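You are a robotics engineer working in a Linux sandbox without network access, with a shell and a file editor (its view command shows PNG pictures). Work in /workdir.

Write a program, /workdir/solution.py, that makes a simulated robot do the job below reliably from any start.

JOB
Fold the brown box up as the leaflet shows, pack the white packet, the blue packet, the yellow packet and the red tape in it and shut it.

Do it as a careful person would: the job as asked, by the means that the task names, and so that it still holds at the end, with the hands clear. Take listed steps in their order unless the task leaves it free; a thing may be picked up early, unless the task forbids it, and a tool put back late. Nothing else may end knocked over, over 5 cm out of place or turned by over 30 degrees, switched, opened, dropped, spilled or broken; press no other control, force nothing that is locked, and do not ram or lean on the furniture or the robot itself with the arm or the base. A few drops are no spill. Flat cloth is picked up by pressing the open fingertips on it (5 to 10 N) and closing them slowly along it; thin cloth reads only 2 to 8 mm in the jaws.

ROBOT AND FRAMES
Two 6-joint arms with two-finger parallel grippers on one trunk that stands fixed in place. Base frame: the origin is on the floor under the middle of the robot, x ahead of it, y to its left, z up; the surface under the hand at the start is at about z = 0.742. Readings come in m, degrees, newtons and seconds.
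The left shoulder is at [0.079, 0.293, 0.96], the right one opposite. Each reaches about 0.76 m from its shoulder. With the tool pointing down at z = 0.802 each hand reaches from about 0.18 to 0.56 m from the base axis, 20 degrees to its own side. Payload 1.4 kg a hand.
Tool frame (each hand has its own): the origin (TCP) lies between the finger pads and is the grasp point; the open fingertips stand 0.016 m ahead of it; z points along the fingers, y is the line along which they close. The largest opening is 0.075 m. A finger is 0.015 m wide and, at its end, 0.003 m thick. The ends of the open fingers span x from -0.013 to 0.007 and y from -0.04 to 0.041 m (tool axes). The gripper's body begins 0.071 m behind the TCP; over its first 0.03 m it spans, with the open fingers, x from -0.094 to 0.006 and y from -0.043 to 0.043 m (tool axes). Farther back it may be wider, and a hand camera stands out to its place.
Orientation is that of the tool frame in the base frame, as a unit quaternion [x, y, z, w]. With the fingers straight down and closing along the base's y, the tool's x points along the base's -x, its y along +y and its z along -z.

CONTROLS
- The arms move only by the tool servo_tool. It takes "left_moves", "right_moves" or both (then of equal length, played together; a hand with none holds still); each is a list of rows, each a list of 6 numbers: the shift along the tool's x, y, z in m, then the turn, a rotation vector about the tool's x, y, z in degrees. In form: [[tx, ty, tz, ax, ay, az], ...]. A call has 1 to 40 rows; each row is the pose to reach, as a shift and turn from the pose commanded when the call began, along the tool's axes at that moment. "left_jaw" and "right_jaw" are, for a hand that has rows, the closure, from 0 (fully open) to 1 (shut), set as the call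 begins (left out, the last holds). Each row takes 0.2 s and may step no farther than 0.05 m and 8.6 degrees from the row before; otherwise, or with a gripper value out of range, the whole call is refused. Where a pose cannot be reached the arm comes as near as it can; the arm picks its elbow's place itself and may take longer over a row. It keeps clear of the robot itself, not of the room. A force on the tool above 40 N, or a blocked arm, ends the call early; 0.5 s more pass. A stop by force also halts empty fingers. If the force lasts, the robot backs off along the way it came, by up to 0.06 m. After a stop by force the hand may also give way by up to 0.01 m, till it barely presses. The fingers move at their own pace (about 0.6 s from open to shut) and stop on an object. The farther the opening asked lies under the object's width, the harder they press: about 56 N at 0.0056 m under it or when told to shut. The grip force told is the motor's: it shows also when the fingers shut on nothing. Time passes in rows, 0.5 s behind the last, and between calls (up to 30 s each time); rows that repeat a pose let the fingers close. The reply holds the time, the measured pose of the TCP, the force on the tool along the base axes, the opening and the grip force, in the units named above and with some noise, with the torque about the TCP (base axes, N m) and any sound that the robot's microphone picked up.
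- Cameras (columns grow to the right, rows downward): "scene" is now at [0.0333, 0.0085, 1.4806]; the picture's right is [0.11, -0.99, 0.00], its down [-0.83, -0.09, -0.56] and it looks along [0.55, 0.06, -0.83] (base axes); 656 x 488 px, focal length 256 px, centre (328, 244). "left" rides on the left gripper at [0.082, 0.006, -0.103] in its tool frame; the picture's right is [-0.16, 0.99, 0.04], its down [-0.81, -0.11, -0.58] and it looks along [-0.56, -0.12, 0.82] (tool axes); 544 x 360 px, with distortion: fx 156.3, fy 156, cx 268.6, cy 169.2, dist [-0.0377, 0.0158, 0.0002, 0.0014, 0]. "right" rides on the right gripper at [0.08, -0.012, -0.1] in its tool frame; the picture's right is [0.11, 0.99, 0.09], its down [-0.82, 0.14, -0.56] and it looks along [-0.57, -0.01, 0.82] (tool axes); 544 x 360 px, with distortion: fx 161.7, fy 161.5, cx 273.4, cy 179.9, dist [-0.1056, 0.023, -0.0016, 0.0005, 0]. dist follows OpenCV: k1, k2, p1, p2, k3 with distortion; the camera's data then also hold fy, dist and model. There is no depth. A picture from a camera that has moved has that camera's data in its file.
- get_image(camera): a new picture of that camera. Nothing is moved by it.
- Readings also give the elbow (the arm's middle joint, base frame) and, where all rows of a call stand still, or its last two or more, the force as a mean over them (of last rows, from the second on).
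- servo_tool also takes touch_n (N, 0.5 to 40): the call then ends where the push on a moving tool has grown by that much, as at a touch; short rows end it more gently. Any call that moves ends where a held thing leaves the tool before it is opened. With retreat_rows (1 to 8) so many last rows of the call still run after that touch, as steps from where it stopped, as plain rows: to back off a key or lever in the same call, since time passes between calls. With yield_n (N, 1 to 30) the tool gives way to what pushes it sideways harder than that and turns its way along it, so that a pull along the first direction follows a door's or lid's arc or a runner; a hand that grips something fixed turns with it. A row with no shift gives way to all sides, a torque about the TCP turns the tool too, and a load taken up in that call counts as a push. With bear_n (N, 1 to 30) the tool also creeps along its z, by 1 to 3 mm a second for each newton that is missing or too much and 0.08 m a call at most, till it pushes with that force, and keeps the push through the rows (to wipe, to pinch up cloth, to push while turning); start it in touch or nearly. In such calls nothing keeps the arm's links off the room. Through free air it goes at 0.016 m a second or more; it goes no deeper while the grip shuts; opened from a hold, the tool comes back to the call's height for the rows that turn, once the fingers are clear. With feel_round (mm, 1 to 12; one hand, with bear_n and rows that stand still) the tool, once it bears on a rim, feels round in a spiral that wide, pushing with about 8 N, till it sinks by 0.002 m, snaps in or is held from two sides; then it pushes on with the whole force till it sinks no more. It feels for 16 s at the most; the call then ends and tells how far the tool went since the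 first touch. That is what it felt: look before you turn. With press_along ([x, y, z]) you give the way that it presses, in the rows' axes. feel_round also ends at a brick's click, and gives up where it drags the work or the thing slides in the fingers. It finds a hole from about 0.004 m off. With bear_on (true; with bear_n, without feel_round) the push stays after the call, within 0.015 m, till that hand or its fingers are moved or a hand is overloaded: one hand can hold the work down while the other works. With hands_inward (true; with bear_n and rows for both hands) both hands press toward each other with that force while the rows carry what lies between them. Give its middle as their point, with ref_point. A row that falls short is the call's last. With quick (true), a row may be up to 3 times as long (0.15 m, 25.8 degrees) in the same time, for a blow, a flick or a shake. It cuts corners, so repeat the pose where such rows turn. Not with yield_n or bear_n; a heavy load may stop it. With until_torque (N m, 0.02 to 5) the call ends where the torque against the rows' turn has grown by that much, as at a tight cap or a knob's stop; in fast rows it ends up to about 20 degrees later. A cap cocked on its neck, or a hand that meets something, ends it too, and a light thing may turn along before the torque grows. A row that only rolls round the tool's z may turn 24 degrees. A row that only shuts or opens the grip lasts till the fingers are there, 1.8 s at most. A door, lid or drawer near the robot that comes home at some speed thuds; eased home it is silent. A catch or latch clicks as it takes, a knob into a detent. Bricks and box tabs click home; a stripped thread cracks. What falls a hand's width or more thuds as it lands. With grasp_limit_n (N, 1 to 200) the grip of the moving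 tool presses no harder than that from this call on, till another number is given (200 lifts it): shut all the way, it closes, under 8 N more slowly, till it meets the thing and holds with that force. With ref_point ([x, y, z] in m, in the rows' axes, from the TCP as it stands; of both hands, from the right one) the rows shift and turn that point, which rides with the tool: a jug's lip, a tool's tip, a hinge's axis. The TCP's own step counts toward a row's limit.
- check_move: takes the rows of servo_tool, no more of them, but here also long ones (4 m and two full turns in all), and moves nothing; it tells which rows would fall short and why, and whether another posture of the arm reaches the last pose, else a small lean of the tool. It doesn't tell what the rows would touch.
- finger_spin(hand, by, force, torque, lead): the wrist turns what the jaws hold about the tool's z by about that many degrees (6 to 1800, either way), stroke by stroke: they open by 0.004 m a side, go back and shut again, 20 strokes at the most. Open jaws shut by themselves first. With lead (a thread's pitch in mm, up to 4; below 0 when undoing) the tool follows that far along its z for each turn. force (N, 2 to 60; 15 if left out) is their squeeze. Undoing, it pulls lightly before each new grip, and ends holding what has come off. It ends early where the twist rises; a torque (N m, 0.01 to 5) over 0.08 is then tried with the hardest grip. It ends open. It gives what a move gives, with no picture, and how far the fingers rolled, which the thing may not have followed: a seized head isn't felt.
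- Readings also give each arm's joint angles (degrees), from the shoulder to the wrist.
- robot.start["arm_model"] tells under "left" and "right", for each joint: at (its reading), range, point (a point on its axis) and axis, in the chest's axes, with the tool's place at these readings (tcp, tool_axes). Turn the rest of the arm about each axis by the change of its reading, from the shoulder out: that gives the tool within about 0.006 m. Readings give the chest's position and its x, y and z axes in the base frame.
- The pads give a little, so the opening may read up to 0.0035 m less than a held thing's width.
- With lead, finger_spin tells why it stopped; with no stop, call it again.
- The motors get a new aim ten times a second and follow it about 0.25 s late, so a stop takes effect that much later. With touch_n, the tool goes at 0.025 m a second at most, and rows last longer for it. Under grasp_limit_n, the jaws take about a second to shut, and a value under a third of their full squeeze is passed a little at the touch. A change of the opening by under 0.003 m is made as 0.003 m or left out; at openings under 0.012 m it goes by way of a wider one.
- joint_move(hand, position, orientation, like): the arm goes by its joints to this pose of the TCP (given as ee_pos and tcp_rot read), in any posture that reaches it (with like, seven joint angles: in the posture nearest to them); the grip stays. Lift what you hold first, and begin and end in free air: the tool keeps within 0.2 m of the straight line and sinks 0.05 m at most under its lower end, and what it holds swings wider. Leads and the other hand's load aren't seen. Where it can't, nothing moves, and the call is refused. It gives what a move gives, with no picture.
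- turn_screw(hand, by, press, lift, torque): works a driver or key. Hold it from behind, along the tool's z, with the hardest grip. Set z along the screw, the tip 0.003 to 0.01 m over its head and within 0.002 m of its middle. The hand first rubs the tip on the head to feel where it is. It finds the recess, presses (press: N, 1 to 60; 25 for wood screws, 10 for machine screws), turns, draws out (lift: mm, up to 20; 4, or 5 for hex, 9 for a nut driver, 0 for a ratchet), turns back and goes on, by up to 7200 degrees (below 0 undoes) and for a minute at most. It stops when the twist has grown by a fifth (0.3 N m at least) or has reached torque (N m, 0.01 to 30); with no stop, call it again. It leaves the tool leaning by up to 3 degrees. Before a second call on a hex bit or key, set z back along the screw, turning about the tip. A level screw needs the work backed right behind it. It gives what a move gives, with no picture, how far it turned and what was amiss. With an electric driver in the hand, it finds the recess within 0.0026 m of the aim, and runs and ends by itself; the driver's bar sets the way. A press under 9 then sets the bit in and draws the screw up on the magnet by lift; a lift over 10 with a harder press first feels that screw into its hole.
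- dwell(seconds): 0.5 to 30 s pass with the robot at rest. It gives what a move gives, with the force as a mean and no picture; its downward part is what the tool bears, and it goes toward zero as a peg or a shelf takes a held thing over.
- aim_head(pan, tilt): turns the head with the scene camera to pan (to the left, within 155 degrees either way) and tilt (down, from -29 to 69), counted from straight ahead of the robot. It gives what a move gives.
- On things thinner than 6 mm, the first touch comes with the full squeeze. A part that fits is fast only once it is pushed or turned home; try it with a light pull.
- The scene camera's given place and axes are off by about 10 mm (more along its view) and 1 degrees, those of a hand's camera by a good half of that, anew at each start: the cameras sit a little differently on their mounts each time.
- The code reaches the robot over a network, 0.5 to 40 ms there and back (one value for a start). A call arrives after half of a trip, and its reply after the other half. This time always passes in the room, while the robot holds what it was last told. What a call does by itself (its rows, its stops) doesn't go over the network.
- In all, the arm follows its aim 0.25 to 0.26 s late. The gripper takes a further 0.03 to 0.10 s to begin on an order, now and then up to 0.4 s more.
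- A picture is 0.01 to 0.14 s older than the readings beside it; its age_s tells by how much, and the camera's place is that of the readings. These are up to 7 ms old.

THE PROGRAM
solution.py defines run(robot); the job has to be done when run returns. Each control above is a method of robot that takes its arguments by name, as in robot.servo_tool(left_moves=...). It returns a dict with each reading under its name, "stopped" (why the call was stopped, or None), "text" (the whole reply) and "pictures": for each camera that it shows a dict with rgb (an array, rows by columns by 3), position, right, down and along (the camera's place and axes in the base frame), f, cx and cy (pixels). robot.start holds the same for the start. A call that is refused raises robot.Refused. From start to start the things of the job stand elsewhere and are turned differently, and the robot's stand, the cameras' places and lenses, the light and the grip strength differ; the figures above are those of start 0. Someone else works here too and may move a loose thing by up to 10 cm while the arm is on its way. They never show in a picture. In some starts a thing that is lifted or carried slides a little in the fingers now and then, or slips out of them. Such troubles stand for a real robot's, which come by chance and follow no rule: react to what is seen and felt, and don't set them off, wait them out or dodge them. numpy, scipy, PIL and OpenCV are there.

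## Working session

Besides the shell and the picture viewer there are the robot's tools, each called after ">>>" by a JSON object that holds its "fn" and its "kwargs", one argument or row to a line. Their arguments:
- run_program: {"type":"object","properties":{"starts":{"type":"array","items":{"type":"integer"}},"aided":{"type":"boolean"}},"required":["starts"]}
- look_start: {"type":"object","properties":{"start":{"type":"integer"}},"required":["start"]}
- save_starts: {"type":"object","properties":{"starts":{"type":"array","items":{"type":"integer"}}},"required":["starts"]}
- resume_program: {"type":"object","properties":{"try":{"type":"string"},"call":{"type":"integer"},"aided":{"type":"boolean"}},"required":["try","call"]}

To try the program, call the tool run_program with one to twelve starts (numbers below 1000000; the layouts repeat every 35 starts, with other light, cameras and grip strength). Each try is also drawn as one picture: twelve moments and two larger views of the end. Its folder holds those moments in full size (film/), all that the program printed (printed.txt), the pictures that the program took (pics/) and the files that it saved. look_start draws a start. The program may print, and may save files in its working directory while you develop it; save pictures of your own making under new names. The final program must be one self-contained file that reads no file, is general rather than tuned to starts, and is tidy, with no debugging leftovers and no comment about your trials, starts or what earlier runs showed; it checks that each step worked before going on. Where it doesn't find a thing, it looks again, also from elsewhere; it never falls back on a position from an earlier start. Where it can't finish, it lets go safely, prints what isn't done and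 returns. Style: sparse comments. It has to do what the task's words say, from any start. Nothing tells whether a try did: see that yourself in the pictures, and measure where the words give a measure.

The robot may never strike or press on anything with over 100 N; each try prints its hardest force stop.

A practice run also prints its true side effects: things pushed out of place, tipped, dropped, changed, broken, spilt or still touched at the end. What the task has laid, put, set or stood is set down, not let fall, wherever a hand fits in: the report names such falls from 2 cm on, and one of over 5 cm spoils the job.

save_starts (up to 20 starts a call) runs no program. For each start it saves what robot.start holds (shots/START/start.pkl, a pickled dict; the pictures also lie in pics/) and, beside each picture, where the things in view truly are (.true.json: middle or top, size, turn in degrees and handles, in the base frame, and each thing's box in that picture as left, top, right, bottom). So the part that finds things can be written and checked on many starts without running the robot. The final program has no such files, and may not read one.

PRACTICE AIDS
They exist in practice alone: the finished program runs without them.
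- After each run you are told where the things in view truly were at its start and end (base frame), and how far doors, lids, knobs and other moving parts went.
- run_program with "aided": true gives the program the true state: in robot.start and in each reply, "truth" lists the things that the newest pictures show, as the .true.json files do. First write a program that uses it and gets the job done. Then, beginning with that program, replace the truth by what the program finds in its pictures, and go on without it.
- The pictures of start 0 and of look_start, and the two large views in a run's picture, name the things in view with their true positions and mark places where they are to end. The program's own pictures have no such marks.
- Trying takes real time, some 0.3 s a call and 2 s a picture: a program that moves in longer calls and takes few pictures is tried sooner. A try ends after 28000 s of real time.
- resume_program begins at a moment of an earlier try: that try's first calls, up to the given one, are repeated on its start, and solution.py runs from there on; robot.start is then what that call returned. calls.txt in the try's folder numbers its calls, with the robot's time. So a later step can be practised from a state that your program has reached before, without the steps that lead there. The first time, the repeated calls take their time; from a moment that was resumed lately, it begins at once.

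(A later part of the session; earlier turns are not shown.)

```bash
cd /workdir/dev; cat track.py
```

```text
from vis import *

# ---------------------------------------------------------------- following the box

NAMES = list(PANELS)


def blank_edges():
    """Points along the panels' edges with their directions, their panels and whether they lie on a crease."""
    rows = []
    for k, (name, panel) in enumerate(PANELS.items()):
        points, ways = rim(panel.outline, 6)
        creases = np.abs(apply(invert(panel.hinge), points * MM)[:, 1]) < 0.1 * MM * (k > 0)
        own = np.all([child.outside(points) > 0.1 for child in PANELS.values() if child.parent == name] + [points[:, 2] == 0], 0)
        points[(points[:, 1] < -204) & (np.abs(np.abs(points[:, 0]) - 50) < 17), 1] -= 3  # the tabs
        rows.append(np.c_[points * MM, ways, k + 0 * creases, creases][own])
    rows = np.vstack(rows)
    return rows[:, :3], rows[:, 3:6], rows[:, 6].astype(int), rows[:, 7] > 0


RIMS, RIM_WAYS, OWNERS, CREASES = blank_edges()
LINES = np.array([np.resize(panel.lines, (7, 3)) for panel in PANELS.values()], np.float32)
BORDERS = [np.vstack([np.linspace(a, b, int(np.linalg.norm(b - a) / 40) + 1, False) for a, b in zip(line, np.roll(line, -1, 0))])
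           for line in (np.pad(panel.outline, ((0, 0), (0, 1))) for panel in PANELS.values())]


def contour(view, box):
    """Where the box's edges are in a camera's frame, their directions, and whether they are in sight."""
    frames = np.float32(invert(view.pose) @ np.array([box.frames[name] for name in PANELS]))
    axes, origins = frames[:, :3, :3], frames[:, :3, 3]
    eyes = -np.einsum("ki,kij->kj", origins, axes)
    toward = eyes[OWNERS] - RIMS
    rim_seen = toward[:, 0] * RIM_WAYS[:, 1] > toward[:, 1] * RIM_WAYS[:, 0]
    face = np.sign(toward[:, 2]) * np.where(rim_seen & ~CREASES, -1, 1)
    points = np.einsum("nij,nj->ni", axes[OWNERS], np.float32(RIMS + face[:, None] * UP * CARD / 2 * MM)) + origins[OWNERS]
    rays = points @ axes
    beyond = (rays[..., 2] + eyes[:, None, 2]) * np.sign(eyes[:, None, 2]) < -0.002
    panels, rows = np.nonzero(beyond)
    hits = (eyes[panels, :2] - rays[panels, rows, :2] * (eyes[panels, 2] / rays[panels, rows, 2])[:, None]) / MM
    lines = LINES[panels]
    seen = ~CREASES | (np.array(list(box.angles.values()))[OWNERS] > 25)
    seen[rows[(lines[..., 0] * hits[:, :1] + lines[..., 1] * hits[:, 1:] + lines[..., 2]).max(1) < 1]] = False
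    return points, np.einsum("nij,nj->ni", axes[OWNERS], np.float32(RIM_WAYS)), seen


def silhouette(view, borders, shrink=1):
    """The part of a picture that polygons, given in the camera's frame, cover."""
    mask = np.zeros(np.array(view.hidden.shape) // shrink, np.uint8)
    points = np.vstack(borders)
    ahead = points[:, 2] > 0.4 * np.hypot(points[:, 0], points[:, 1])
    points[:, 2] = np.maximum(points[:, 2], 0.4 * np.hypot(points[:, 0], points[:, 1]))
    pixels, start = np.int32(16 * ((view.pixels(points) + 0.5) / shrink - 0.5)), 0
    for border in borders:
        if ahead[start:start + len(border)].any():
            cv2.fillPoly(mask, [pixels[start:start + len(border)]], 1, shift=4)
        start += len(border)
    return mask


def box_borders(view, box):
    seen = invert(view.pose)
    return [apply(seen @ box.frames[name], border * MM) for name, border in zip(PANELS, BORDERS)]


def chroma(rgb):
    return -np.diff(np.log(rgb + 6), axis=-1)


def bare_table(view, table, shrink=1):
    """The part of a picture that shows the table before the leaflet."""
    tile = corners((0, 50), (0, 50), [0])[[0, 1, 3, 2]]
    tiles = corners(range(5, 350, 50), range(-400, 400, 50), [0])[:, None] + tile
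    return silhouette(view, apply(invert(view.pose) @ table, tiles * MM), shrink) > 0


def tints(views, box, table):
    """The colours of the table and of the card as a camera sees them."""
    found = [], []
    for view in views:
        card = silhouette(view, box_borders(view, box)) > 0
        for colours, mask in zip(found, (bare_table(view, table) & ~card, card)):
            colours.append(chroma(view.rgb[mask & (view.hidden == 0)]))
    return [np.median(np.vstack(colours), 0) for colours in found]


class Evidence:
    """What a picture says for and against the states that the box may be in."""

    def __init__(self, view, table, tint):
        self.view, self.shrink = view, 2 if view.arm else 1
        rgb, hidden = (cv2.resize(image, None, fx=1 / self.shrink, fy=1 / self.shrink, interpolation=cv2.INTER_AREA) for image in (view.rgb, view.hidden))
        axis = (tint[1] - tint[0]) / np.sum((tint[1] - tint[0]) ** 2)
        warmth, hue = np.moveaxis((chroma(rgb) - tint[0]) @ np.array([axis, axis[::-1] * [1, -1]]).T, -1, 0)
        card = np.clip(5 * np.minimum(warmth - 0.5, 0.25 + 0.25 * warmth - np.abs(hue)), -1, 1)
        card = np.where(card < 0, card, card * np.where(bare_table(view, table, self.shrink), 0.8, 0.1))
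        self.cover = np.float32(card * np.clip(rgb.sum(2) / 60 - 0.5, 0, 1) * (hidden == 0))
        logs = cv2.GaussianBlur(np.log(rgb + 15), (0, 0), 0.8)
        dx, dy = (cv2.Sobel(logs, -1, *order, scale=0.125) for order in ((1, 0), (0, 1)))
        self.grain = np.dstack([(dx * dx - dy * dy).sum(2), 2 * (dx * dy).sum(2)]) / ((dx * dx + dy * dy).sum(2, keepdims=True) + 0.004)
        self.roots = np.sqrt(view.rgb + 5)

    def edges(self, box):
        """The edge points' pixels and normals, and how long a stretch of the picture each stands for."""
        points, ways, seen = contour(self.view, box)
        pixels = self.view.pixels(points)
        along = self.view.pixels(points + ways * MM) - pixels
        seen &= self.view.shows(points) & (sample(self.view.hidden, pixels) == 0)
        return pixels, unit(along)[:, ::-1] * [-1, 1], seen * np.minimum(6 * np.hypot(*along.T) / self.shrink, 3)

    def matches(self, box):
        pixels, normals, weights = self.edges(box)
        grain, (x, y) = sample(self.grain, (pixels + 0.5) / self.shrink - 0.5), normals.T
        return grain[:, 0] * (x * x - y * y) + grain[:, 1] * 2 * x * y, weights

    def score(self, box, edges=True):
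        score = 0.2 * np.vdot(self.cover, np.float32(silhouette(self.view, box_borders(self.view, box), self.shrink)))
        if edges:
            matches, weights = self.matches(box)
            score += (matches - np.where(CREASES, 0.25, 0.45)) @ weights
        return score

    def trace(self, box, reach):
        """The nearest edges in the picture."""
        pixels, normals, weights = self.edges(box)
        steps = np.arange(-reach * self.shrink - 2, reach * self.shrink + 2.1, 0.5)
        lines = pixels[:, None] + steps[:, None] * normals[:, None]
        profile = sum(sample(self.roots, lines + k * self.shrink * normals[:, None, ::-1] * [1, -1]) for k in (-1, 0, 1)) / 3
        slope = np.linalg.norm(ndimage.gaussian_filter1d(profile, 1.4, axis=1, order=1), axis=2)
        peaks = (slope[:, 4:-4] >= slope[:, 3:-5]) & (slope[:, 4:-4] >= slope[:, 5:-3])
        peak = (peaks * slope[:, 4:-4] / (1 + (steps[4:-4] / reach / self.shrink) ** 2)).argmax(1)
        before, top, after = (slope[np.arange(len(peak)), peak + k] for k in (3, 4, 5))
        shift = steps[peak + 4] + 0.25 * np.clip((before - after) / (before - 2 * top + after - 1e-9), -2, 2)
        return pixels + shift[:, None] * normals, normals, weights * peaks.any(1) * np.clip(top / 0.5 - 0.2, 0, 1) * np.where(CREASES, 0.3, 1)


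def altered(box, names, change):
    """The box shifted (mm), turned about its middle and with some of its creases bent on (degrees)."""
    motion = frame([change[0] * MM, change[1] * MM, 0]) @ about(0.06 * EY, UP, change[2])
    return Carton(box.pose @ motion, {**box.angles, **{name: box.angles[name] + more for name, more in zip(names, change[3:])}})


class Fit:
    """A search for the state of the box that fits the pictures best."""

    def __init__(self, evidence, box):
        self.evidence, self.box, self.leads, self.doubts = evidence, box, {}, {}

    def score(self, box, edges=True):
        return sum(each.score(box, edges) for each in self.evidence)

    def slide(self, steps, edges=True):
        best = self.score(self.box, edges)
        for step in steps:
            changes = list(np.vstack([np.eye(3), -np.eye(3)]) * [step, step, step / 3])
            for _ in range(40):
                for k, change in enumerate(changes):
                    box = altered(self.box, [], change)
                    if (score := self.score(box, edges)) > best:
                        best, self.box, changes = score, box, changes[k:] + changes[:k]
                        break
                else:
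                    break

    def swing(self, name, back=None):
        """Tries a crease at all its angles; another may bend back by as much."""
        low, high = (-50, 115) if "ear" in name else (-3, 108)
        changes = np.arange(-200, 200, 4.0)
        changes = changes[(changes == 0) | (np.abs(self.box.angles[name] + changes - (low + high) / 2) < (high - low) / 2)]
        if back:
            changes = changes[(changes == 0) | (np.abs(self.box.angles[back] - changes - 50) < 55)]
        boxes = [altered(self.box, [name, back][:1 + bool(back)], [0, 0, 0, change, -change]) for change in changes]
        scores = np.array([self.score(box) for box in boxes]) - np.minimum(np.abs(changes) / 6, 5)
        self.box = boxes[scores.argmax()]
        if not back:
            self.leads[name] = scores.max() - scores[np.abs(changes - changes[scores.argmax()]) > 14].max()
        return abs(changes[scores.argmax()]) > 6

    def refine(self, spreads):
        """Fits the pose and the angles to the edges; the spreads say how freely each angle may change."""
        names, start, count = list(spreads), self.box, 3 + len(spreads)
        stiffness = np.diag(np.r_[6, 6, 2, list(spreads.values()), [0.3] * 2 * len(self.evidence)] ** -2.0)
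        state = np.zeros(len(stiffness))
        nearby = [altered(start, names, change) for change in np.eye(count)]
        slopes = [np.dstack([each.edges(box)[0] for box in nearby]) - each.edges(start)[0][..., None] for each in self.evidence]
        for reach in (2.5, 1.5, 1.5):
            rows = []
            for k, (each, slope) in enumerate(zip(self.evidence, slopes)):
                found, normals, weights = each.trace(self.box, reach)
                rates = np.c_[np.einsum("ni,nij->nj", normals, slope) / each.shrink, np.kron(np.eye(len(slopes))[k], normals)]
                misses = ((found - each.edges(self.box)[0]) * normals).sum(1) / each.shrink + rates[:, :count] @ state[:count]
                rows.append(np.c_[rates, misses, weights][weights > 0])
            rates, misses, weights = np.hsplit(np.vstack(rows), [-2, -1])
            for _ in range(5):
                weighted = rates * weights / (1 + ((misses - rates @ state[:, None]) / (0.3 * reach)) ** 2)
                covariance = np.linalg.inv(weighted.T @ rates + stiffness)
                state = covariance @ weighted.T @ misses[:, 0]
            self.box = altered(start, names, state[:count])
        self.doubts = dict(zip(["x", "y", "yaw", *names], np.sqrt(np.diag(covariance))))

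    def agreement(self):
        """For each panel: how much of its cut edges should show, and how much of that does."""
        matches, weights = np.hstack([each.matches(self.box) for each in self.evidence])
        owners, weights = np.tile(OWNERS, len(self.evidence)), weights * np.tile(~CREASES, len(self.evidence))
        return [np.bincount(owners, weights * share, len(PANELS)) for share in (1, matches > 0.4)]

    def run(self, names):
        self.slide((16, 6), False)
        for _ in range(3):
            changed = [self.swing(name) for name in names]
            changed += [self.swing(PANELS[name].parent, name) for name in names if PANELS[name].parent in names and "ear" not in name and "wing" not in name]
            before = self.box.pose
            self.slide((4, 1.5))
            if gap(before, self.box.pose)[0] < 0.003 and (len(names) < 2 or not any(changed)):
                break
        self.refine({name: 6 if name in names else 1 for name, angle in self.box.angles.items() if name in names or abs(angle) > 4})
        shown, found = self.agreement()
        odd = [name for name, bad in zip(PANELS, found < 0.5 * shown - 4) if bad and name != "floor"]
        if any([self.swing(name) for name in odd]):
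            self.refine({name: 6 if name in (*names, *odd) else 1 for name, angle in self.box.angles.items() if name in names or abs(angle) > 4})
        self.odd = odd  #D
        return self
```

```bash
cd /workdir/dev; cat watch.py aided.py x2.py
```

```text
from plan import *

# ---------------------------------------------------------------- looking

INSIDE = np.array([[-70, -68], [70, 76]])  # mm of the floor that the wings and the flap leave free


class Watcher(Planner):
    def packed(self, thing):
        local = apply(invert(self.box.pose), thing.cloud)[:, :2] / MM
        return np.all(local > INSIDE[0] - 9) and np.all(local < INSIDE[1] + 9)

    def place(self, box):
        """Takes the box to be elsewhere, with what is in it."""
        motion = box.pose @ invert(self.box.pose)
        self.things = {name: thing.moved(motion) if self.packed(thing) else thing for name, thing in self.things.items()}
        self.box = box

    def survey_poses(self, arm):
        """Poses that show the blank to the hand's camera with the joints set as differently as may be."""
        random, found, box = np.random.default_rng(0), [], self.box.pose
        edge = apply(box, rim(OUTLINE, 15)[0] * MM)
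        others = [self.shape(self.other(arm), self.parked(self.other(arm)), 0.075)]
        for tries in range(8000):
            place = apply(box, random.uniform([-0.1, -0.3, 0.09], [0.18, 0.3, 0.18]))
            heading = np.degrees(np.arctan2(*(place - arm.points[0])[1::-1]))
            pitch, lean, roll = random.uniform([-55, -40, -95], [15, 40, 95])
            pose = frame(place, turn(heading * UP) @ turn(pitch * EY) @ turn(lean * EX) @ turn(roll * UP) @ DOWN)
            seen = apply(invert(pose @ arm.bracket), edge)
            x, y = (seen[:, :2] / np.maximum(seen[:, 2:], 1e-3)).T
            if np.mean((np.abs(x) < 1.5) & (y > -0.95) & (y < np.where(np.abs(x) > 0.9, 0.8, 0))) < 0.62 - tries / 50000:
                continue
            angles, margin = arm.inverse(pose)
            if margin > 6 and self.room(arm, angles, 0.075, edge, edge, others) > 1.3:
                found.append((angles / [20, 25, 30, 25, 25, 60], pose))
            if len(found) == 80:
                break
        chosen = found[:1]
        while len(chosen) < min(7, len(found)):
            chosen.append(max(found, key=lambda f: min(np.linalg.norm(f[0] - c[0]) for c in chosen)))
        return [pose for _, pose in sorted(chosen, key=lambda c: c[0][5])]

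    def find_table(self, view):
        near = self.box.pose @ frame([-0.22, 0.08, -CARD / 2 * MM], turn(180 * UP))
        leaflet, score = seek(view, 5 * np.log(view.rgb.min(2) + 10), LEAFLET, near, (150, 280, 39), STAND)
        table, _ = seek(view, 3 * np.log(view.rgb.sum(2) + 30), TABLE, leaflet @ frame([-0.355, 0, 0]), (30, 30, 3))
        log('table %.2f %.2f' % (score, _), six(table), six(invert(table) @ leaflet))  #D
        self.furnish(table, leaflet)

    def furnish(self, table, leaflet):
        """Sets up what the arms keep clear of: the leaflet and whatever may stand beyond the table's ends."""
        self.table = table
        self.leaflet = apply(leaflet @ STAND, corners(np.linspace(-210, 210, 29), np.linspace(0, 307, 21), [0]) * MM)
        beyond = corners(range(-150, 500, 20), [sign * y for sign in (1, -1) for y in (435, 455, 480, 505, 540, 580)], [0])
        beyond[:, 2] = np.clip(np.abs(beyond[:, 1]) - 425, 15, 80)
        self.beyond = apply(table, beyond * MM)

    def survey(self):
        """Finds the blank and uses it as a target to calibrate the arms and cameras."""
        for arm in self.arms:
            self.jump(arm, arm.forward(np.r_[arm.inverse(arm.read)[0][0], arm.inverse(self.parked(arm))[0][1:]]))
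            self.jump(arm, self.parked(arm))
        self.robot.aim_head(pan=-15, tilt=60)
        self.things = {}
        views = [self.look()]
        warmth = 15 * (views[0].rgb[..., 0] - views[0].rgb[..., 2]) / (views[0].rgb.sum(2) + 30)
        box, score = seek(views[0], warmth, OUTLINE, frame([0.45, 0, 0.7435], turn(180 * UP)), (300, 480, 180))
        self.box = Carton(box)
        self.find_table(views[0])
        for arm in self.arms:
            for pose in self.survey_poses(arm):
                self.travel(arm, Stance(pose, 0.075))
                views.append(self.look(arm))
            self.park(arm)
        for reaches in ((30, 25, 16, 10, 6, 3, 2), (12, 6, 3, 2, 2)):
            traced = [(view, trace_blank(view, box, reaches if view.arm else (5, 3, 2))) for view in views]
            self.head, box, misses, x = calibrate(self.arms, box, [t for t in traced if t[1]])
            for view in views:
                view.pose = view.placed(self.head)
        self.box = Carton(box)
        self.find_table(views[0])
        for arm in self.arms:
            arm.goal = arm.pose
        log('survey %.2f' % score, ''.join('01'[t[1] is not None] for t in traced), np.abs(misses).max(1), '\n', x[:18], '\n', x[18:36], '\n', x[36:42], box[:3, 3] * 1000, turn_vector(box[:3, :3]))  #D
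        return views

    def peeks(self, place, distance):
        """Pictures of a place from one vantage after another."""
        ways = self.pokes(place, (15, 0, 30, 45, 60), (0, -60, 60))
        for way in self.ranked(ways, lambda way: [Stance(frame(place, way.axes), 0.075).backed(distance)]):
            self.park(self.other(way.arm))
            self.travel(way.arm, way.path[0])
            yield self.look(way.arm)
from dbg import *
class Aided(Dev):
    record=True; stop=None
    def begin(s):
        s.survey()
        t=s.robot.known['brown box']
        s.off=s.box.pose@invert(frame([*t['centre'][:2],s.box.pose[2,3]],turn(UP*t['yaw'])))
        s.things={n:true_thing(s,n) for n in SIZES}
    def shots(s,arm,kind,expected):
        if not s.record: return s.robot.dwell(seconds=0.5)
        views=[s.look(arm)]*(arm is not None)+[s.look()]
        if kind=='box' and s.robot.calls%2:
            keep=s.box; s.box=true_box(s); views+=list(islice(s.peeks(s.box.pose[:3,3],.16),1)); s.box=keep
        os.makedirs('rec',exist_ok=True)
        pickle.dump(dict(kind=kind,views=[pack_view(v) for v in views],expected=expected,state=state_of(s),age=dict(s.robot.age)),open(f'rec/{s.robot.calls}.pkl','wb'))
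    def watch(s,arm,angles):
        s.shots(arm,'box',angles)
        keep=s.box=s.box.bent(angles); s.box=true_box(s)
        s.things={n:true_thing(s,n,t.pose) for n,t in s.things.items()}
        tell(s,'watch')
        if gap(keep.pose,s.box.pose)[0]>.04: raise SystemError('box moved')
    def watch_thing(s,arm,name):
        s.shots(arm,'thing',name)
        s.things[name]=true_thing(s,name,s.things[name].pose); s.box=true_box(s)
        tell(s,'watch')
    def planned(s,move,args,ways):
        Dev.planned(s,move,args,ways)
        if move.__name__==s.stop: raise SystemError('stop')
def guarded(rig,f):
    import traceback
    try: f()
    except Exception as e: log('END',rig.robot.calls,repr(e),WHYS,[(f.name,f.lineno) for f in traceback.extract_tb(e.__traceback__)][-5:])
    else: log('DONE',rig.robot.calls,rig.robot.time)
    save(rig)
def resumed(robot,cls=Aided):
    name=open('/workdir/dev/resume.txt').read().split()
    for n in name:
        rig=load(cls,robot,n); rig.stop=None; rig.quiet=(); rig.snaps=()
        if all(np.linalg.norm((a.read@invert(TIP))[:3,3]-robot.start[a.name+'_ee_pos'])<.0015 for a in rig.arms) and n.split('/')[0][3:]==os.path.basename(os.getcwd())[3:] or len(name)==1: return rig
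from aided import *
def run(robot):
    rig=Aided(Spy(robot)); rig.begin(); rig.stop=None; rig.quiet=('tilt','press','close','start','squeeze','stand','pinched','dragged','break','over','lift')
    guarded(rig,rig.work)
```

```bash
cd /workdir/dev; cat vis.py carton.py
```

```text
from carton import *

# ---------------------------------------------------------------- pictures


class View:
    """A picture with its camera."""

    def __init__(self, picture):
        self.rgb = np.asarray(picture["rgb"], np.float32)
        self.focal = np.array([picture["f"], picture.get("fy", picture["f"])])
        self.centre = np.array([picture["cx"], picture["cy"]]) - 0.5
        self.dist = np.array(picture.get("dist", np.zeros(5)), float)
        u, _, v = np.linalg.svd(np.stack([picture["right"], picture["down"], picture["along"]], 1))
        self.given = self.pose = frame(picture["position"], u @ v)
        self.arm = self.angles = None
        self.hidden = np.zeros(self.rgb.shape[:2], np.uint8)

    def placed(self, head, play=0):
        """The camera's true pose."""
        arm = self.arm
        if arm is None:
            return self.given @ head
        return arm.base(self.angles) @ arm.forward(self.angles + arm.offsets + play) @ arm.bracket @ arm.mount

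    def hide(self, body):
        """Masks a convex body, given in the camera's frame."""
        ahead = body[np.hypot(body[:, 0], body[:, 1]) < 3 * body[:, 2]]
        if len(ahead) > 2:
            hull = cv2.convexHull(self.pixels(ahead).astype(np.int32))
            cv2.fillConvexPoly(self.hidden, hull, 1)
            cv2.polylines(self.hidden, [hull], True, 1, 14 if self.arm else 5)

    def pixels(self, local):
        depth = np.maximum(local[..., 2], 1e-3)
        if not self.dist.any():
            return np.float32(self.centre) + np.float32(self.focal) * local[..., :2] / depth[..., None]
        x, y = local[..., 0] / depth, local[..., 1] / depth
        k1, k2, p1, p2, k3 = self.dist
        r = np.minimum(x * x + y * y, 9)
        scale = 1 + r * (k1 + r * (k2 + r * k3))
        return self.centre + self.focal * np.stack([x * scale + 2 * p1 * x * y + p2 * (r + 2 * x * x),
                                                    y * scale + 2 * p2 * x * y + p1 * (r + 2 * y * y)], -1)

    def project(self, points):
        return self.pixels(apply(invert(self.pose), points))

    def shows(self, local, border=4):
        pixels = self.pixels(local)
        framed = np.all((pixels > border) & (pixels < np.array(self.rgb.shape[1::-1]) - border), -1)
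        return framed & (local[..., 2] > 0.02) & (np.hypot(local[..., 0], local[..., 1]) < 2 * local[..., 2])


def sample(image, pixels):
    pixels = np.asarray(pixels, np.float32)
    if pixels.ndim == 2:
        return sample(image, pixels[None])[0]
    return cv2.remap(image, pixels[..., 0], pixels[..., 1], cv2.INTER_LINEAR, borderMode=cv2.BORDER_REPLICATE)


OUTLINE = mirrored([
    [32, -205], [34, -208], [66, -208], [68, -205], [86.3, -205], [88.7, -154.5], [130, -154.5], [141, -133],
    [141, -93], [142.5, -93], [142.5, 93], [141, 93], [141, 131], [130, 151], [88, 152], [100, 157], [112, 168],
    [122, 182], [131, 200], [131, 307], [88, 323], [83.5, 330], [71, 373]])
LEAFLET = mirrored([[210, 0], [210, 307]])
STAND = frame(axes=turn(-90 * UP) @ turn(59.7 * EX))
TABLE = np.array([[0, -408], [545, -408], [545, 408], [0, 408]], float)


def seek(view, feature, outline, pose, spans, inset=np.eye(4)):
    """The pose within spans (mm, mm, degrees) at which a feature best falls off across an outline, and how well it does."""
    points, ways = rim(outline, 14)
    feature = np.where(view.hidden, np.nan, cv2.GaussianBlur(feature, (0, 0), 0.7)).astype(np.float32)

    def scan(pose, spans, step):
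        margin = np.cross(UP, ways) * max(step, 4)
        pairs = apply(inset, np.vstack([points + margin, points - margin]) * MM)
        shifts = corners(*(np.arange(-span, span + 1, step) for span in spans[:2]), [0]) * MM
        seen, found = invert(view.pose) @ pose, []
        for yaw in np.arange(-spans[2], spans[2] + 0.01, step / 3):
            spin = about(pairs.mean(0), UP, yaw)
            local = np.float32(shifts @ seen[:3, :3].T)[:, None] + np.float32(apply(seen @ spin, pairs))
            scores = np.nan_to_num(np.tanh(np.subtract(*np.hsplit(sample(feature, view.pixels(local)), 2)))).mean(1)
            found.append((pose @ frame(shifts[scores.argmax()]) @ spin, scores.max()))
        return sorted(found, key=lambda entry: -entry[1])

    closer = [scan(rough, (20, 20, 4), 4)[0] for rough, _ in scan(pose, spans, min(9, spans[0] / 10))[:10]]
    return scan(max(closer, key=lambda entry: entry[1])[0], (6, 6, 1.5), 1.5)[0]


def trace_blank(view, box, reaches):
    """Fits the flat blank's outline. Gives its pose in the camera's frame with the covariance, or None."""
    pose = invert(view.pose) @ box
    inner = apply(pose, [[x, y, 0] for x in np.linspace(-0.06, 0.06, 9) for y in np.linspace(-0.15, 0.3, 30)])
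    if view.shows(inner).sum() < 20:
        return None
    colours = sample(view.rgb, view.pixels(inner[view.shows(inner)]))
    card = np.median(colours[colours.sum(1) >= 0.6 * np.percentile(colours.sum(1), 85)], 0)
    warmth = (view.rgb[..., 0] - view.rgb[..., 2]) / max(card[0] - card[2], 20)
    points, ways = rim(OUTLINE)
    points = (points + 1.5 * UP) * MM
    for reach in reaches:
        local = apply(pose, points)
        pixels = view.pixels(local)
        along = unit(view.pixels(apply(pose, points + ways * MM)) - pixels)
        normals = along[:, ::-1] * [-1, 1]
        steps = np.arange(-reach - 2, reach + 2.1, 0.5)
        lines = pixels[:, None] + steps[:, None] * normals[:, None]
        profile = sum(sample(warmth, lines + k * along[:, None]) for k in (-1, 0, 1)) / 3
        fall = -2 * ndimage.gaussian_filter1d(profile, 1.5, axis=1, order=1)
        peak, row = fall[:, 4:-4].argmax(1) + 4, np.arange(len(points))
        before, top, after = fall[row, peak - 1], fall[row, peak], fall[row, peak + 1]
        shift = steps[peak] + 0.25 * np.clip((before - after) / (before - 2 * top + after - 1e-9), -2, 2)
        found = pixels + shift[:, None] * normals
        good = view.shows(local) & (top > 0.1) & (top >= before) & (top >= after) & (sample(view.hidden, found) == 0)
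        if good.sum() < 60:
            return None
        trace = points[good], found[good], normals[good]
        fit = least_squares(lambda x: np.r_[misfit(view, nudge(x) @ pose, trace), x[:3] * reach * 0.03],
                            np.zeros(6), loss="cauchy", f_scale=max(reach / 6, 0.4))
        pose = nudge(fit.x) @ pose
    close = np.abs(misfit(view, pose, trace)) < 0.7
    if close.sum() < max(60, 0.6 * (view.shows(local) & (sample(view.hidden, pixels) == 0)).sum()):
        return None
    slopes = np.stack([misfit(view, nudge(0.1 * e) @ pose, trace) - misfit(view, pose, trace) for e in np.eye(6)], 1)
    return pose, np.linalg.inv(100 * slopes[close].T @ slopes[close])


def misfit(view, pose, trace):
    points, found, normals = trace
    return ((view.pixels(apply(pose, points)) - found) * normals).sum(1)


def six(pose):
    return np.r_[pose[:3, 3] / MM, turn_vector(pose[:3, :3])]


PLAY = np.array([0.12, 0.06, 0.06, 0.15, 0.15, 0.2])


def calibrate(arms, box, traced):
    """Fits the arms' errors, the cameras' mounts and the blank's pose to the traced views."""
    arm_spread = [0.6, 0.6, 0.5, 3, 2, 4, 3, 4, 9, 0.4, 0.3, 0.3, 20, 20, 10, 0.3, 0.6, 0.05]
    spread = np.array(2 * arm_spread + [8, 8, 18, 1, 1, 1] + [40, 40, 15, 5])

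    weights = []
    for view, (_, doubt) in traced:
        still = view.placed(np.eye(4))
        moves = np.array([six(invert(view.placed(np.eye(4), play)) @ still) for play in np.diag(PLAY)])
        weights.append(np.linalg.cholesky(np.linalg.inv(doubt + moves.T @ moves)).T)

    def misses(x):
        x = x * spread
        for arm, part in zip(arms, (x[:18], x[18:36])):
            foot = frame(arm.points[0] - 0.03 * UP)
            arm.offsets, arm.mount, arm.shift = part[:6], nudge(part[6:12]), part[12:15] * MM
            arm.foot = foot @ frame(axes=turn(part[15:] - 0.65 * EY)) @ invert(foot)
        head, place = nudge(x[36:42]), box @ nudge([*x[42:45], 0, 0, x[45]])
        return head, place, np.array([weight @ six(invert(view.placed(head)) @ place @ invert(seen))
                                      for weight, (view, (seen, _)) in zip(weights, traced)])

    def residuals(x):
        seen, homes = misses(x)[2].ravel(), [frame([0.35, arm.points[0][1], 0.85], DOWN) for arm in arms]
        return np.concatenate([seen, x] + [(arm.to_true(home) - home)[:3, 3] / 0.006 for arm, home in zip(arms, homes)])

    x = least_squares(residuals, np.zeros(len(spread)), loss="soft_l1", f_scale=3).x
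    return *misses(x), x * spread
from body import *

# ---------------------------------------------------------------- the box

CARD = 3.0


def mirrored(half):
    return np.vstack([half, (np.array(half) * [-1, 1])[::-1]])


def rim(polygon, step=5):
    """Points (mm) along a counter-clockwise polygon, with the directions of its edges."""
    points, ways = [], []
    for a, b in zip(polygon, np.roll(polygon, -1, 0)):
        count = int(np.linalg.norm(b - a) / step)
        for k in range(count if count > 1 else 0):
            points.append([*(a + (b - a) * (k + 0.5) / count), 0])
            ways.append([*unit(b - a), 0])
    return np.array(points), np.array(ways)


class Panel:
    """A part of the blank, in mm as it lies flat. Its hinge's frame has x along the crease and y out into the panel."""

    def __init__(self, parent, crease, out, outline):
        self.parent, self.outline = parent, np.array(outline, float)
        self.hinge = frame(np.r_[crease, 0] * MM, np.stack([np.cross(out, UP), out, UP], 1))
        self.length = np.max((self.outline - crease) @ out[:2])
        edges = np.roll(self.outline, -1, 0) - self.outline
        normals = unit(edges[:, ::-1] * [1, -1])
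        self.lines = np.c_[normals, -(normals * self.outline).sum(1)]
        grid = corners(*(np.arange(a, b, 12) for a, b in zip(self.outline.min(0), self.outline.max(0))), [0])
        self.points = np.vstack([rim(self.outline, 8)[0], np.c_[self.outline, 0 * edges[:, 0]],
                                 grid[self.outside(grid) < -5]]) * MM

    @lru_cache(4096)
    def turned(self, angle):
        return about(self.hinge[:3, 3], self.hinge[:3, 0], angle)

    def outside(self, points):
        return (points[..., :2] @ self.lines[:, :2].T + self.lines[:, 2]).max(-1)


def cut_blank():
    panels = {
        "floor": Panel(None, (0, 0), EY, mirrored([[91.5, -96.6], [91.5, 96.6]])),
        "front wall": Panel("floor", (0, -96.6), -EY, mirrored([[93, -147.7], [93, -96.6]])),
        "wall top": Panel("front wall", (0, -147.7), -EY, mirrored([[88.7, -154.3], [88.7, -147.7]])),
        "inner wall": Panel("wall top", (0, -154.3), -EY, mirrored([[86.3, -205], [88.7, -154.3]])),
        "back wall": Panel("floor", (0, 96.6), EY, mirrored([[92, 96.6], [92, 147.6]])),
        "lid": Panel("back wall", (0, 147.6), EY, mirrored([[87.5, 147.6], [87.5, 330]])),
        "flap": Panel("lid", (0, 330), EY, mirrored([[83.5, 330], [71, 373]]))}
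    for side, sign in (("right ", 1), ("left ", -1)):
        for name, parent, crease, out, outline in (
                ("side", "floor", (91.5, 0), EX, [[91.5, -93], [142.5, -93], [142.5, 93], [91.5, 93]]),
                ("front ear", side + "side", (118, -93), -EY, [[94.5, -154.5], [130, -154.5], [141, -133], [141, -93], [94.5, -93]]),
                ("back ear", side + "side", (118, 93), EY, [[94.5, 93], [141, 93], [141, 131], [130, 151], [94.5, 151]]),
                ("wing", "lid", (87.5, 253), EX, [[87.5, 152], [100, 157], [112, 168], [122, 182], [131, 200], [131, 307], [87.5, 323]])):
            flip = np.array([sign, 1])
            panels[side + name] = Panel(parent, crease * flip, out * [sign, 1, 1], (outline * flip)[::sign])
    return panels


PANELS = cut_blank()


class Carton:
    """The box: the pose of its floor and the angles of its creases."""

    def __init__(self, pose, angles=None):
        self.pose, self.angles, self.frames = pose, {**dict.fromkeys(PANELS, 0.0), **(angles or {})}, {None: pose}
        for name, panel in PANELS.items():
            self.frames[name] = self.frames[panel.parent] @ panel.turned(self.angles[name])

    def bent(self, angles):
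        return Carton(self.pose, {**self.angles, **angles})

    def moved(self, motion):
        return Carton(motion @ self.pose, self.angles)

    def crease(self, name):
        """A panel's hinge, length and angle. The wall's top counts to both the walls that it joins."""
        panel = PANELS["wall top" if name == "inner wall" else name]
        hinge = self.frames[panel.parent] @ panel.hinge
        last, reach = ("wall top", 8) if name == "front wall" else (name, PANELS[name].length)
        edge = apply(invert(hinge) @ self.frames[last] @ PANELS[last].hinge, reach * MM * EY) / MM
        return hinge, np.hypot(*edge[1:]), np.degrees(np.arctan2(-edge[1], edge[2])) + 90

    def cloud(self, names=PANELS):
        return np.vstack([np.zeros((0, 3))] + [apply(self.frames[name], PANELS[name].points) for name in names])


def family(name):
    """A panel with those that hang on it."""
    return {name}.union(*(family(child) for child, panel in PANELS.items() if panel.parent == name))


# ---------------------------------------------------------------- the things to pack

SIZES = {"white packet": (58, 46, 22), "blue packet": (58, 42, 21), "yellow packet": (55, 36, 20), "red tape": (54, 54, 19)}


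class Thing:
    """A packet or the tape. Its pose is that of the middle of its underside."""

    def __init__(self, name, pose, size=None):
        self.name, self.pose, self.size = name, pose, np.array(SIZES[name] if size is None else size, float)
        self.round = self.size[0] == self.size[1]
        spokes = np.arange(0, 360, 30) if self.round else np.arange(45, 360, 90)
        self.outline = np.c_[cosd(spokes), sind(spokes)] * self.size[:2] / (2 if self.round else np.sqrt(2))
        edge = np.vstack([rim(self.outline)[0], np.c_[self.outline, 0 * spokes]])
        self.cloud = apply(pose, np.vstack([edge * share + self.size[2] * level * UP for share, level in ((1, 0.4), (1, 1), (0.5, 1))]) * MM)

    def moved(self, motion):
        return Thing(self.name, motion @ self.pose, self.size)
```

```bash
cd /workdir/dev; cat job.py pack.py
```

```text
from pack import *

# ---------------------------------------------------------------- the job

PACKING = ("red tape", "white packet", "blue packet", "yellow packet")


class Job(Packer):
    def possible(self, moves, pose, without=(), demand=0.3):
        """Whether the moves would have roomy ways with the box at a pose."""
        kept = self.box
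        self.box, self.demand, self.ignored = Carton(pose, kept.angles), demand, without
        try:
            for move, *arguments in moves:
                next(move(*arguments))
            return True
        except NoWay:
            return False
        finally:
            self.box, self.demand, self.ignored = kept, 0.0, ()

    def act(self, move, *arguments):
        try:
            for ways in move(*arguments):
                self.planned(move, arguments, ways)  #D
                pass
        except Setback as setback:
            log('  SETBACK', setback)  #D
            self.withdraw()
            self.watch(None, {})

    def do(self, *move, then=()):
        """Makes a move; first brings the box to where it and the later ones can be made."""
        for _ in range(5):
            try:
                for later, *arguments in then:
                    next(later(*arguments))
                return self.act(*move)
            except NoWay as lack:
                log('  no way', lack, WHYS); WHYS.clear()  #D
                if not self.make_way([move, *then]):
                    raise
        raise Failed("the box doesn't get to a place where it can be worked on")

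    def make_way(self, moves):
        """Slides the box to where the moves can be made, and first takes the things out of its way."""
        for course, swept in self.courses():
            blocking = self.blocking(swept)
            clearing = [(self.carry, name, partial(self.spots, swept=swept)) for name in blocking]
            if self.possible(moves, course[-1], blocking) and self.possible([(self.drag, course)], course[0], blocking) \
                    and self.possible(clearing, course[0], demand=0.0):
                log('  course', six(course[-1])[[0, 1, 5]], blocking)  #D
                with suppress(NoWay):
                    for move in clearing:
                        self.act(*move)
                    if not self.blocking(swept):
                        self.act(self.drag, course)
                return True
        return False

    def centre(self, gain=0.04):
        """Slides the box to a handier place, if there is one."""
        for course, swept in self.courses():
            if self.awkwardness(course[-1]) < self.awkwardness(course[0]) - gain and gap(course[0], course[-1])[0] > 0.012:
                if not self.blocking(swept) and self.possible([(self.drag, course)], course[0]):
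                    return self.act(self.drag, course)

    def crease(self, name, enough, held):
        for _ in range(14):
            angle = self.box.crease(name)[2]
            if angle >= enough * (1 - 0.05 * self.whim):
                self.whim = 0
                return
            if self.whim > 1:
                self.centre(-0.05)
            self.do(self.fold_ear if "ear" in name else self.lay_over if angle > 58 and name in SIDES else self.stroke, name, held)
            self.whim = min(self.whim + 0.4, 1.2) if self.box.crease(name)[2] < angle + 4 else 0
        raise Failed(f"the {name} doesn't stay folded")

    def front(self):
        mends = [(self.lock_front, 0), (self.mend_front,), (self.lock_front, -45), (self.lock_front, 45)]
        for tries in range(14):
            wall, bend = self.box.angles["front wall"], self.box.angles["wall top"] + self.box.angles["inner wall"]
            if bend > 160:
                if self.clicks >= 2 or not mends:
                    return
                self.do(*mends.pop(0))
            elif bend > 42:
                self.do(self.roll_front)
            elif wall > 26:
                self.do(self.crease_top)
            else:
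                self.crease("inner wall", min(10 + 3 * tries, 19), 50)
                self.do(self.raise_front)
        raise Failed("the front wall doesn't lock")

    def pack(self):
        relayed = []
        for _ in range(24):
            loose = [name for name in PACKING if not self.packed(self.things[name])]
            if not loose:
                return
            moves = [(self.carry, name, self.slots) for name in loose] + [(self.carry, name, self.spots) for name in loose]
            for move in [move for move in moves if relayed.count(move) < 2] + [(self.slide, name) for name in loose]:
                with suppress(NoWay):
                    self.act(*move)
                    relayed += [move] * (self.spots in move)
                    break
            else:
                self.do(*moves[0])
        raise Failed("the things don't get into the box")

    def work(self):
        sides = SIDES[::1 if self.box.pose[0, 3] < 0.39 else -1]
        for side in sides[::1 if self.possible([(self.stroke, sides[0], 150)], self.box.pose, demand=0.0) else -1]:
            self.crease(side, 84, 150)
            self.centre()
        for ear in ("left front", "right front", "left back", "right back"):
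            self.crease(ear + " ear", 80, 150)
        self.front()
        self.centre()
        for side in ("left", "right"):
            self.crease(side + " wing", 87, 165)
        self.crease("flap", 45, 97)
        self.do(self.raise_back, then=[(self.shut,)])
        self.pack()
        for _ in range(4):
            self.do(self.shut)
            if self.box.angles["back wall"] + self.box.angles["lid"] > 172:
                return
        raise Failed("the lid doesn't stay shut")
from fold import *

# ---------------------------------------------------------------- moving things

HANDY = np.array([0.42, -0.02])  # where both arms get at the box best


class Packer(Folder):
    def free(self, thing):
        """The room around a thing on the table."""
        others = np.vstack([self.clutter({thing.name}), self.box.cloud(), self.leaflet])
        return min(cdist(thing.cloud[::3, :2], others[:, :2]).min(), self.on_table(thing.cloud))

    def slots(self, thing):
        """Places for a thing in the free quarters of the box, with their costs."""
        others, places = self.clutter({thing.name}), []
        for corner, spin in product(corners(*INSIDE.T, [0])[:, :2], range(0, 360, 30 if thing.round else 90)):
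            half = np.sign(corner) * np.roll(thing.size[:2], spin // 90) / 2
            inner, outer = INSIDE.mean(0) + half + 3 * np.sign(corner), corner - half
            for shares in product((0.6, 0), repeat=2):
                pose = self.box.pose @ frame(np.r_[inner + shares * (outer - inner), CARD / 2] * MM, turn(spin * UP))
                if cdist(thing.moved(pose @ invert(thing.pose)).cloud, others).min() > 0.005:
                    places.append((-0.3 * sum(shares), pose))
        return places

    def spots(self, thing, swept=()):
        """Free places for a thing on the table, with their costs."""
        arm = min(self.arms, key=lambda arm: np.linalg.norm(arm.points[0] - self.box.pose[:3, 3]) - 0.06 * (arm is self.left))
        disc, places = Thing(thing.name, np.eye(4), (72, 72, 20)), []
        for place in corners(np.arange(0.05, 0.5, 0.025), np.arange(0.36, -0.37, -0.025), [0]):
            pose = self.table @ frame(place)
            if all(cdist([pose[:2, 3]], points[:, :2]).min() > 0.055 for points in swept) and self.free(disc.moved(pose)) > 0.01:
                cost = max(np.linalg.norm((pose[:3, 3] - arm.points[0])[:2]), 0.42) - place[1] / 2
                places.append((10 * cost, pose))
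        places = sorted(places, key=lambda entry: entry[0])[:16]
        return [(cost, pose @ frame(axes=turn(spin * UP))) for cost, pose in places for spin in range(0, 360, 30)]

    def carries(self, thing, places):
        """Ways to take a thing by two of its sides and set it down at one of the places."""
        def take(grip):
            stance = grip.at(thing.pose[:3, 3] + 0.004 * UP, opening=min(grip.width + grip.play, 0.075))
            stance = stance.shifted(grip.axes[:, 2] * [1, 1, 0] * grip.ahead)
            return [stance.shifted(0.045 * UP), stance, stance.but(opening=grip.width).shifted(lift)]

        def put(way):
            end = grip.path[1].but(pose=way.motion @ grip.path[1].pose, opening=grip.width + 0.007)
            over = [grip.path[2].but(pose=blend(grip.path[2].pose, end.shifted(lift).pose, share)) for share in (0, 0.25, 0.5, 0.75, 1)]
            return [*over, end.shifted(lift / 2), end]

        lift, grips, tried = (self.box.pose[2, 3] + 0.068 - thing.pose[2, 3]) * UP, [], []
        for arm, spin, lean, play in product(self.arms, range(0, 360, 30 if thing.round else 90), (0, 14, 24, 34, 44), (0.024, 0.011)):
            width = thing.size[1 - spin // 90 % 2] * MM
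            grips.append(Poke(arm=arm, axes=thing.pose[:3, :3] @ turn(spin * UP) @ turn(-lean * EY) @ DOWN, width=width, play=play, lean=lean,
                              dbg=(spin, lean),  #D
                              ahead=0.005 if lean < 40 else -0.012, cost=lean / 60 + 10 * width - 50 * play))
        for grip in self.ranked(grips, take, {thing.name, "floor"}):
            tried.append((grip.arm, grip.lean))
            if tried.count(tried[-1]) <= 4:
                ways = [Poke(arm=grip.arm, grip=grip, motion=pose @ invert(thing.pose), cost=cost) for cost, pose in places]
                yield from self.ranked(ways, put, {thing.name, "floor"})

    def carry(self, name, places):
        """Takes a thing to one of the places that a function gives for it."""
        way = first(self.carries(self.things[name], places(self.things[name])), "the " + name)
        yield way, way.grip

        arm = way.arm
        self.park(self.other(arm))
        self.travel(arm, way.grip.path[0])
        before = self.things[name].pose
        self.watch_thing(arm, name)
        motion = self.things[name].pose @ invert(before)
        if np.any(np.greater(gap(before, self.things[name].pose), (0.007, 10))):
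            return
        above, start, raised = (stance.but(pose=motion @ stance.pose) for stance in way.grip.path)
        self.go(arm, above, start.shifted(0.024 * UP))
        self.settle(arm, arm.goal)
        self.go(arm, start.but(pose=frame(-0.024 * UP) @ arm.goal), speed=0.04, wait=1); self.say('down', arm)
        if arm.pose[2, 3] > start.pose[2, 3] + 0.008:
            raise Setback(f"the fingers came down on the {name}")
        self.go(arm, start, jaws={arm: 0}, grasp_limit_n=10, wait=6); self.say('grip', arm)
        for leg in ([raised], way.path[1:-2], [way.path[-1].shifted(-0.002 * UP)]):
            if abs(arm.opening - way.grip.width) > 0.006:
                raise Setback(f"the {name} is not in the fingers")
            self.go(arm, *leg, jaws=None, speed=0.06, wait=1); self.say('leg', arm)
        self.go(arm, way.path[-1], grasp_limit_n=200, wait=2)
        self.go(arm, way.path[-3].but(opening=way.path[-1].opening), speed=0.06)
        self.things[name] = self.things[name].moved(way.motion @ invert(motion))
        self.watch_thing(arm, name)

    def slide(self, name):
        """Draws a thing that is too far off to be gripped nearer with a fingertip."""
        def path(way):
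            stance = way.at(way.place, 0 if thing.round else 4)
            end = stance.but(pose=frame(way.shift) @ stance.pose, push=stance.push[:3] - 0.5 * stance.push[2] * unit(way.shift))
            return [stance.shifted(0.03 * UP), stance, end, end.shifted(0.03 * UP)]

        thing, ways = self.things[name], []
        for arm, swerve, length in product(self.arms, (0, -25, 25, -50, 50), (0.09, 0.05)):
            shift = turn(swerve * UP) @ unit((arm.points[0] - thing.pose[:3, 3]) * [1, 1, 0]) * length
            if min(self.free(thing.moved(frame(shift * share))) for share in (0.25, 0.5, 0.75, 1)) > min(self.free(thing) - 0.002, 0.008):
                place = thing.pose[:3, 3] + (thing.size[2] - 8 * thing.round) * MM * UP + 0.004 * unit(shift)
                for way in self.pokes(place, (35, 45, 55, 62, 68), (0, -90, 90), arms=[arm]):
                    way.shift, way.cost = shift, way.cost + abs(swerve) / 60 - 10 * length
                    ways.append(way)
        way = first(self.ranked(ways, path, {name}), "the " + name)
        yield way

        self.park(self.other(way.arm))
        self.land(way.arm, *way.path[:2]); self.say('on', way.arm)
        self.go(way.arm, way.path[2], speed=0.03); self.say('slid', way.arm)
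        self.leave(way.arm, way.path[3])
        self.things[name] = thing.moved(frame(way.shift))
        self.watch_thing(way.arm, name)

    def awkwardness(self, pose):
        return np.linalg.norm(pose[:2, 3] - HANDY) + 0.002 * gap(pose, frame(axes=turn(180 * UP)))[1]

    def blocking(self, swept):
        """The things that the box would come too near to on its way."""
        middles = np.array([thing.pose[:2, 3] for thing in self.things.values()])
        now, least = (cdist(middles, points[:, :2]).min(1) for points in (swept[0], np.vstack(swept)))
        return [name for name, near in zip(self.things, least < np.minimum(now - 0.003, 0.05)) if near and not self.packed(self.things[name])]

    def courses(self):
        """Courses on which the box could slide elsewhere, handiest end first, each with what it sweeps."""
        start, found = self.box.pose, []
        shape = apply(invert(start), self.box.cloud()[::3])
        front = apply(invert(self.table), self.leaflet)[:, 0].min()
        for x, y, yaw in product(np.arange(0.1, 0.25, 0.02), np.arange(-0.04, 0.29, 0.03), range(-24, 33, 8)):
            end = self.table @ frame([x, y, CARD / 2 * MM], turn((180 + yaw) * UP))
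            local = apply(invert(self.table) @ end, shape)
            if local[:, 0].max() > front - 0.012 or local[:, 1].max() > TABLE[2, 1] * MM:
                continue
            course = [blend(start, end, share) for share in np.linspace(0, 1, 4)]
            swept = [apply(pose, shape) for pose in course]
            found.append((self.awkwardness(end) + gap(start, end)[0] / 4 + 0.08 * len(self.blocking(swept)), course, swept))
        return [entry[1:] for entry in sorted(found, key=lambda entry: entry[0])]

    def drag(self, course):
        """Slides the box by one of its raised sides."""
        def path(way):
            grip = way.around(self.box.bent({way.name: way.tilt}), way.name, 30)
            moved = [grip.but(pose=pose @ invert(course[0]) @ grip.pose, box=Carton(pose, grip.box.angles)) for pose in course]
            start, end = grip.but(opening=0.04), moved[-1].but(opening=0.04)
            return [start.backed(0.05), start, *moved, end, end.backed(0.05)]

        ways = [Straddle(**vars(way), name=name) for name in SIDES if self.box.angles[name] > 45
                for way in self.straddles(name, (0, -40, 40), (0, -15, 15, -30, 30), np.minimum(self.box.angles[name] + np.array([15, 5]), 90))]
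        way = first(self.ranked(ways, path, SIDES), "the box's sides")
        yield way

        self.park(self.other(way.arm))
        self.travel(way.arm, way.path[0])
        self.go(way.arm, way.path[1])
        self.go(way.arm, way.path[2], wait=3); self.say('pinched', way.arm)
        self.go(way.arm, *way.path[3:-2], speed=0.05); self.say('dragged', way.arm)
        self.place(Carton(course[-1], self.box.angles))
        self.go(way.arm, way.path[-2], wait=2)
        self.go(way.arm, way.path[-1])
        self.watch(way.arm, {})
```

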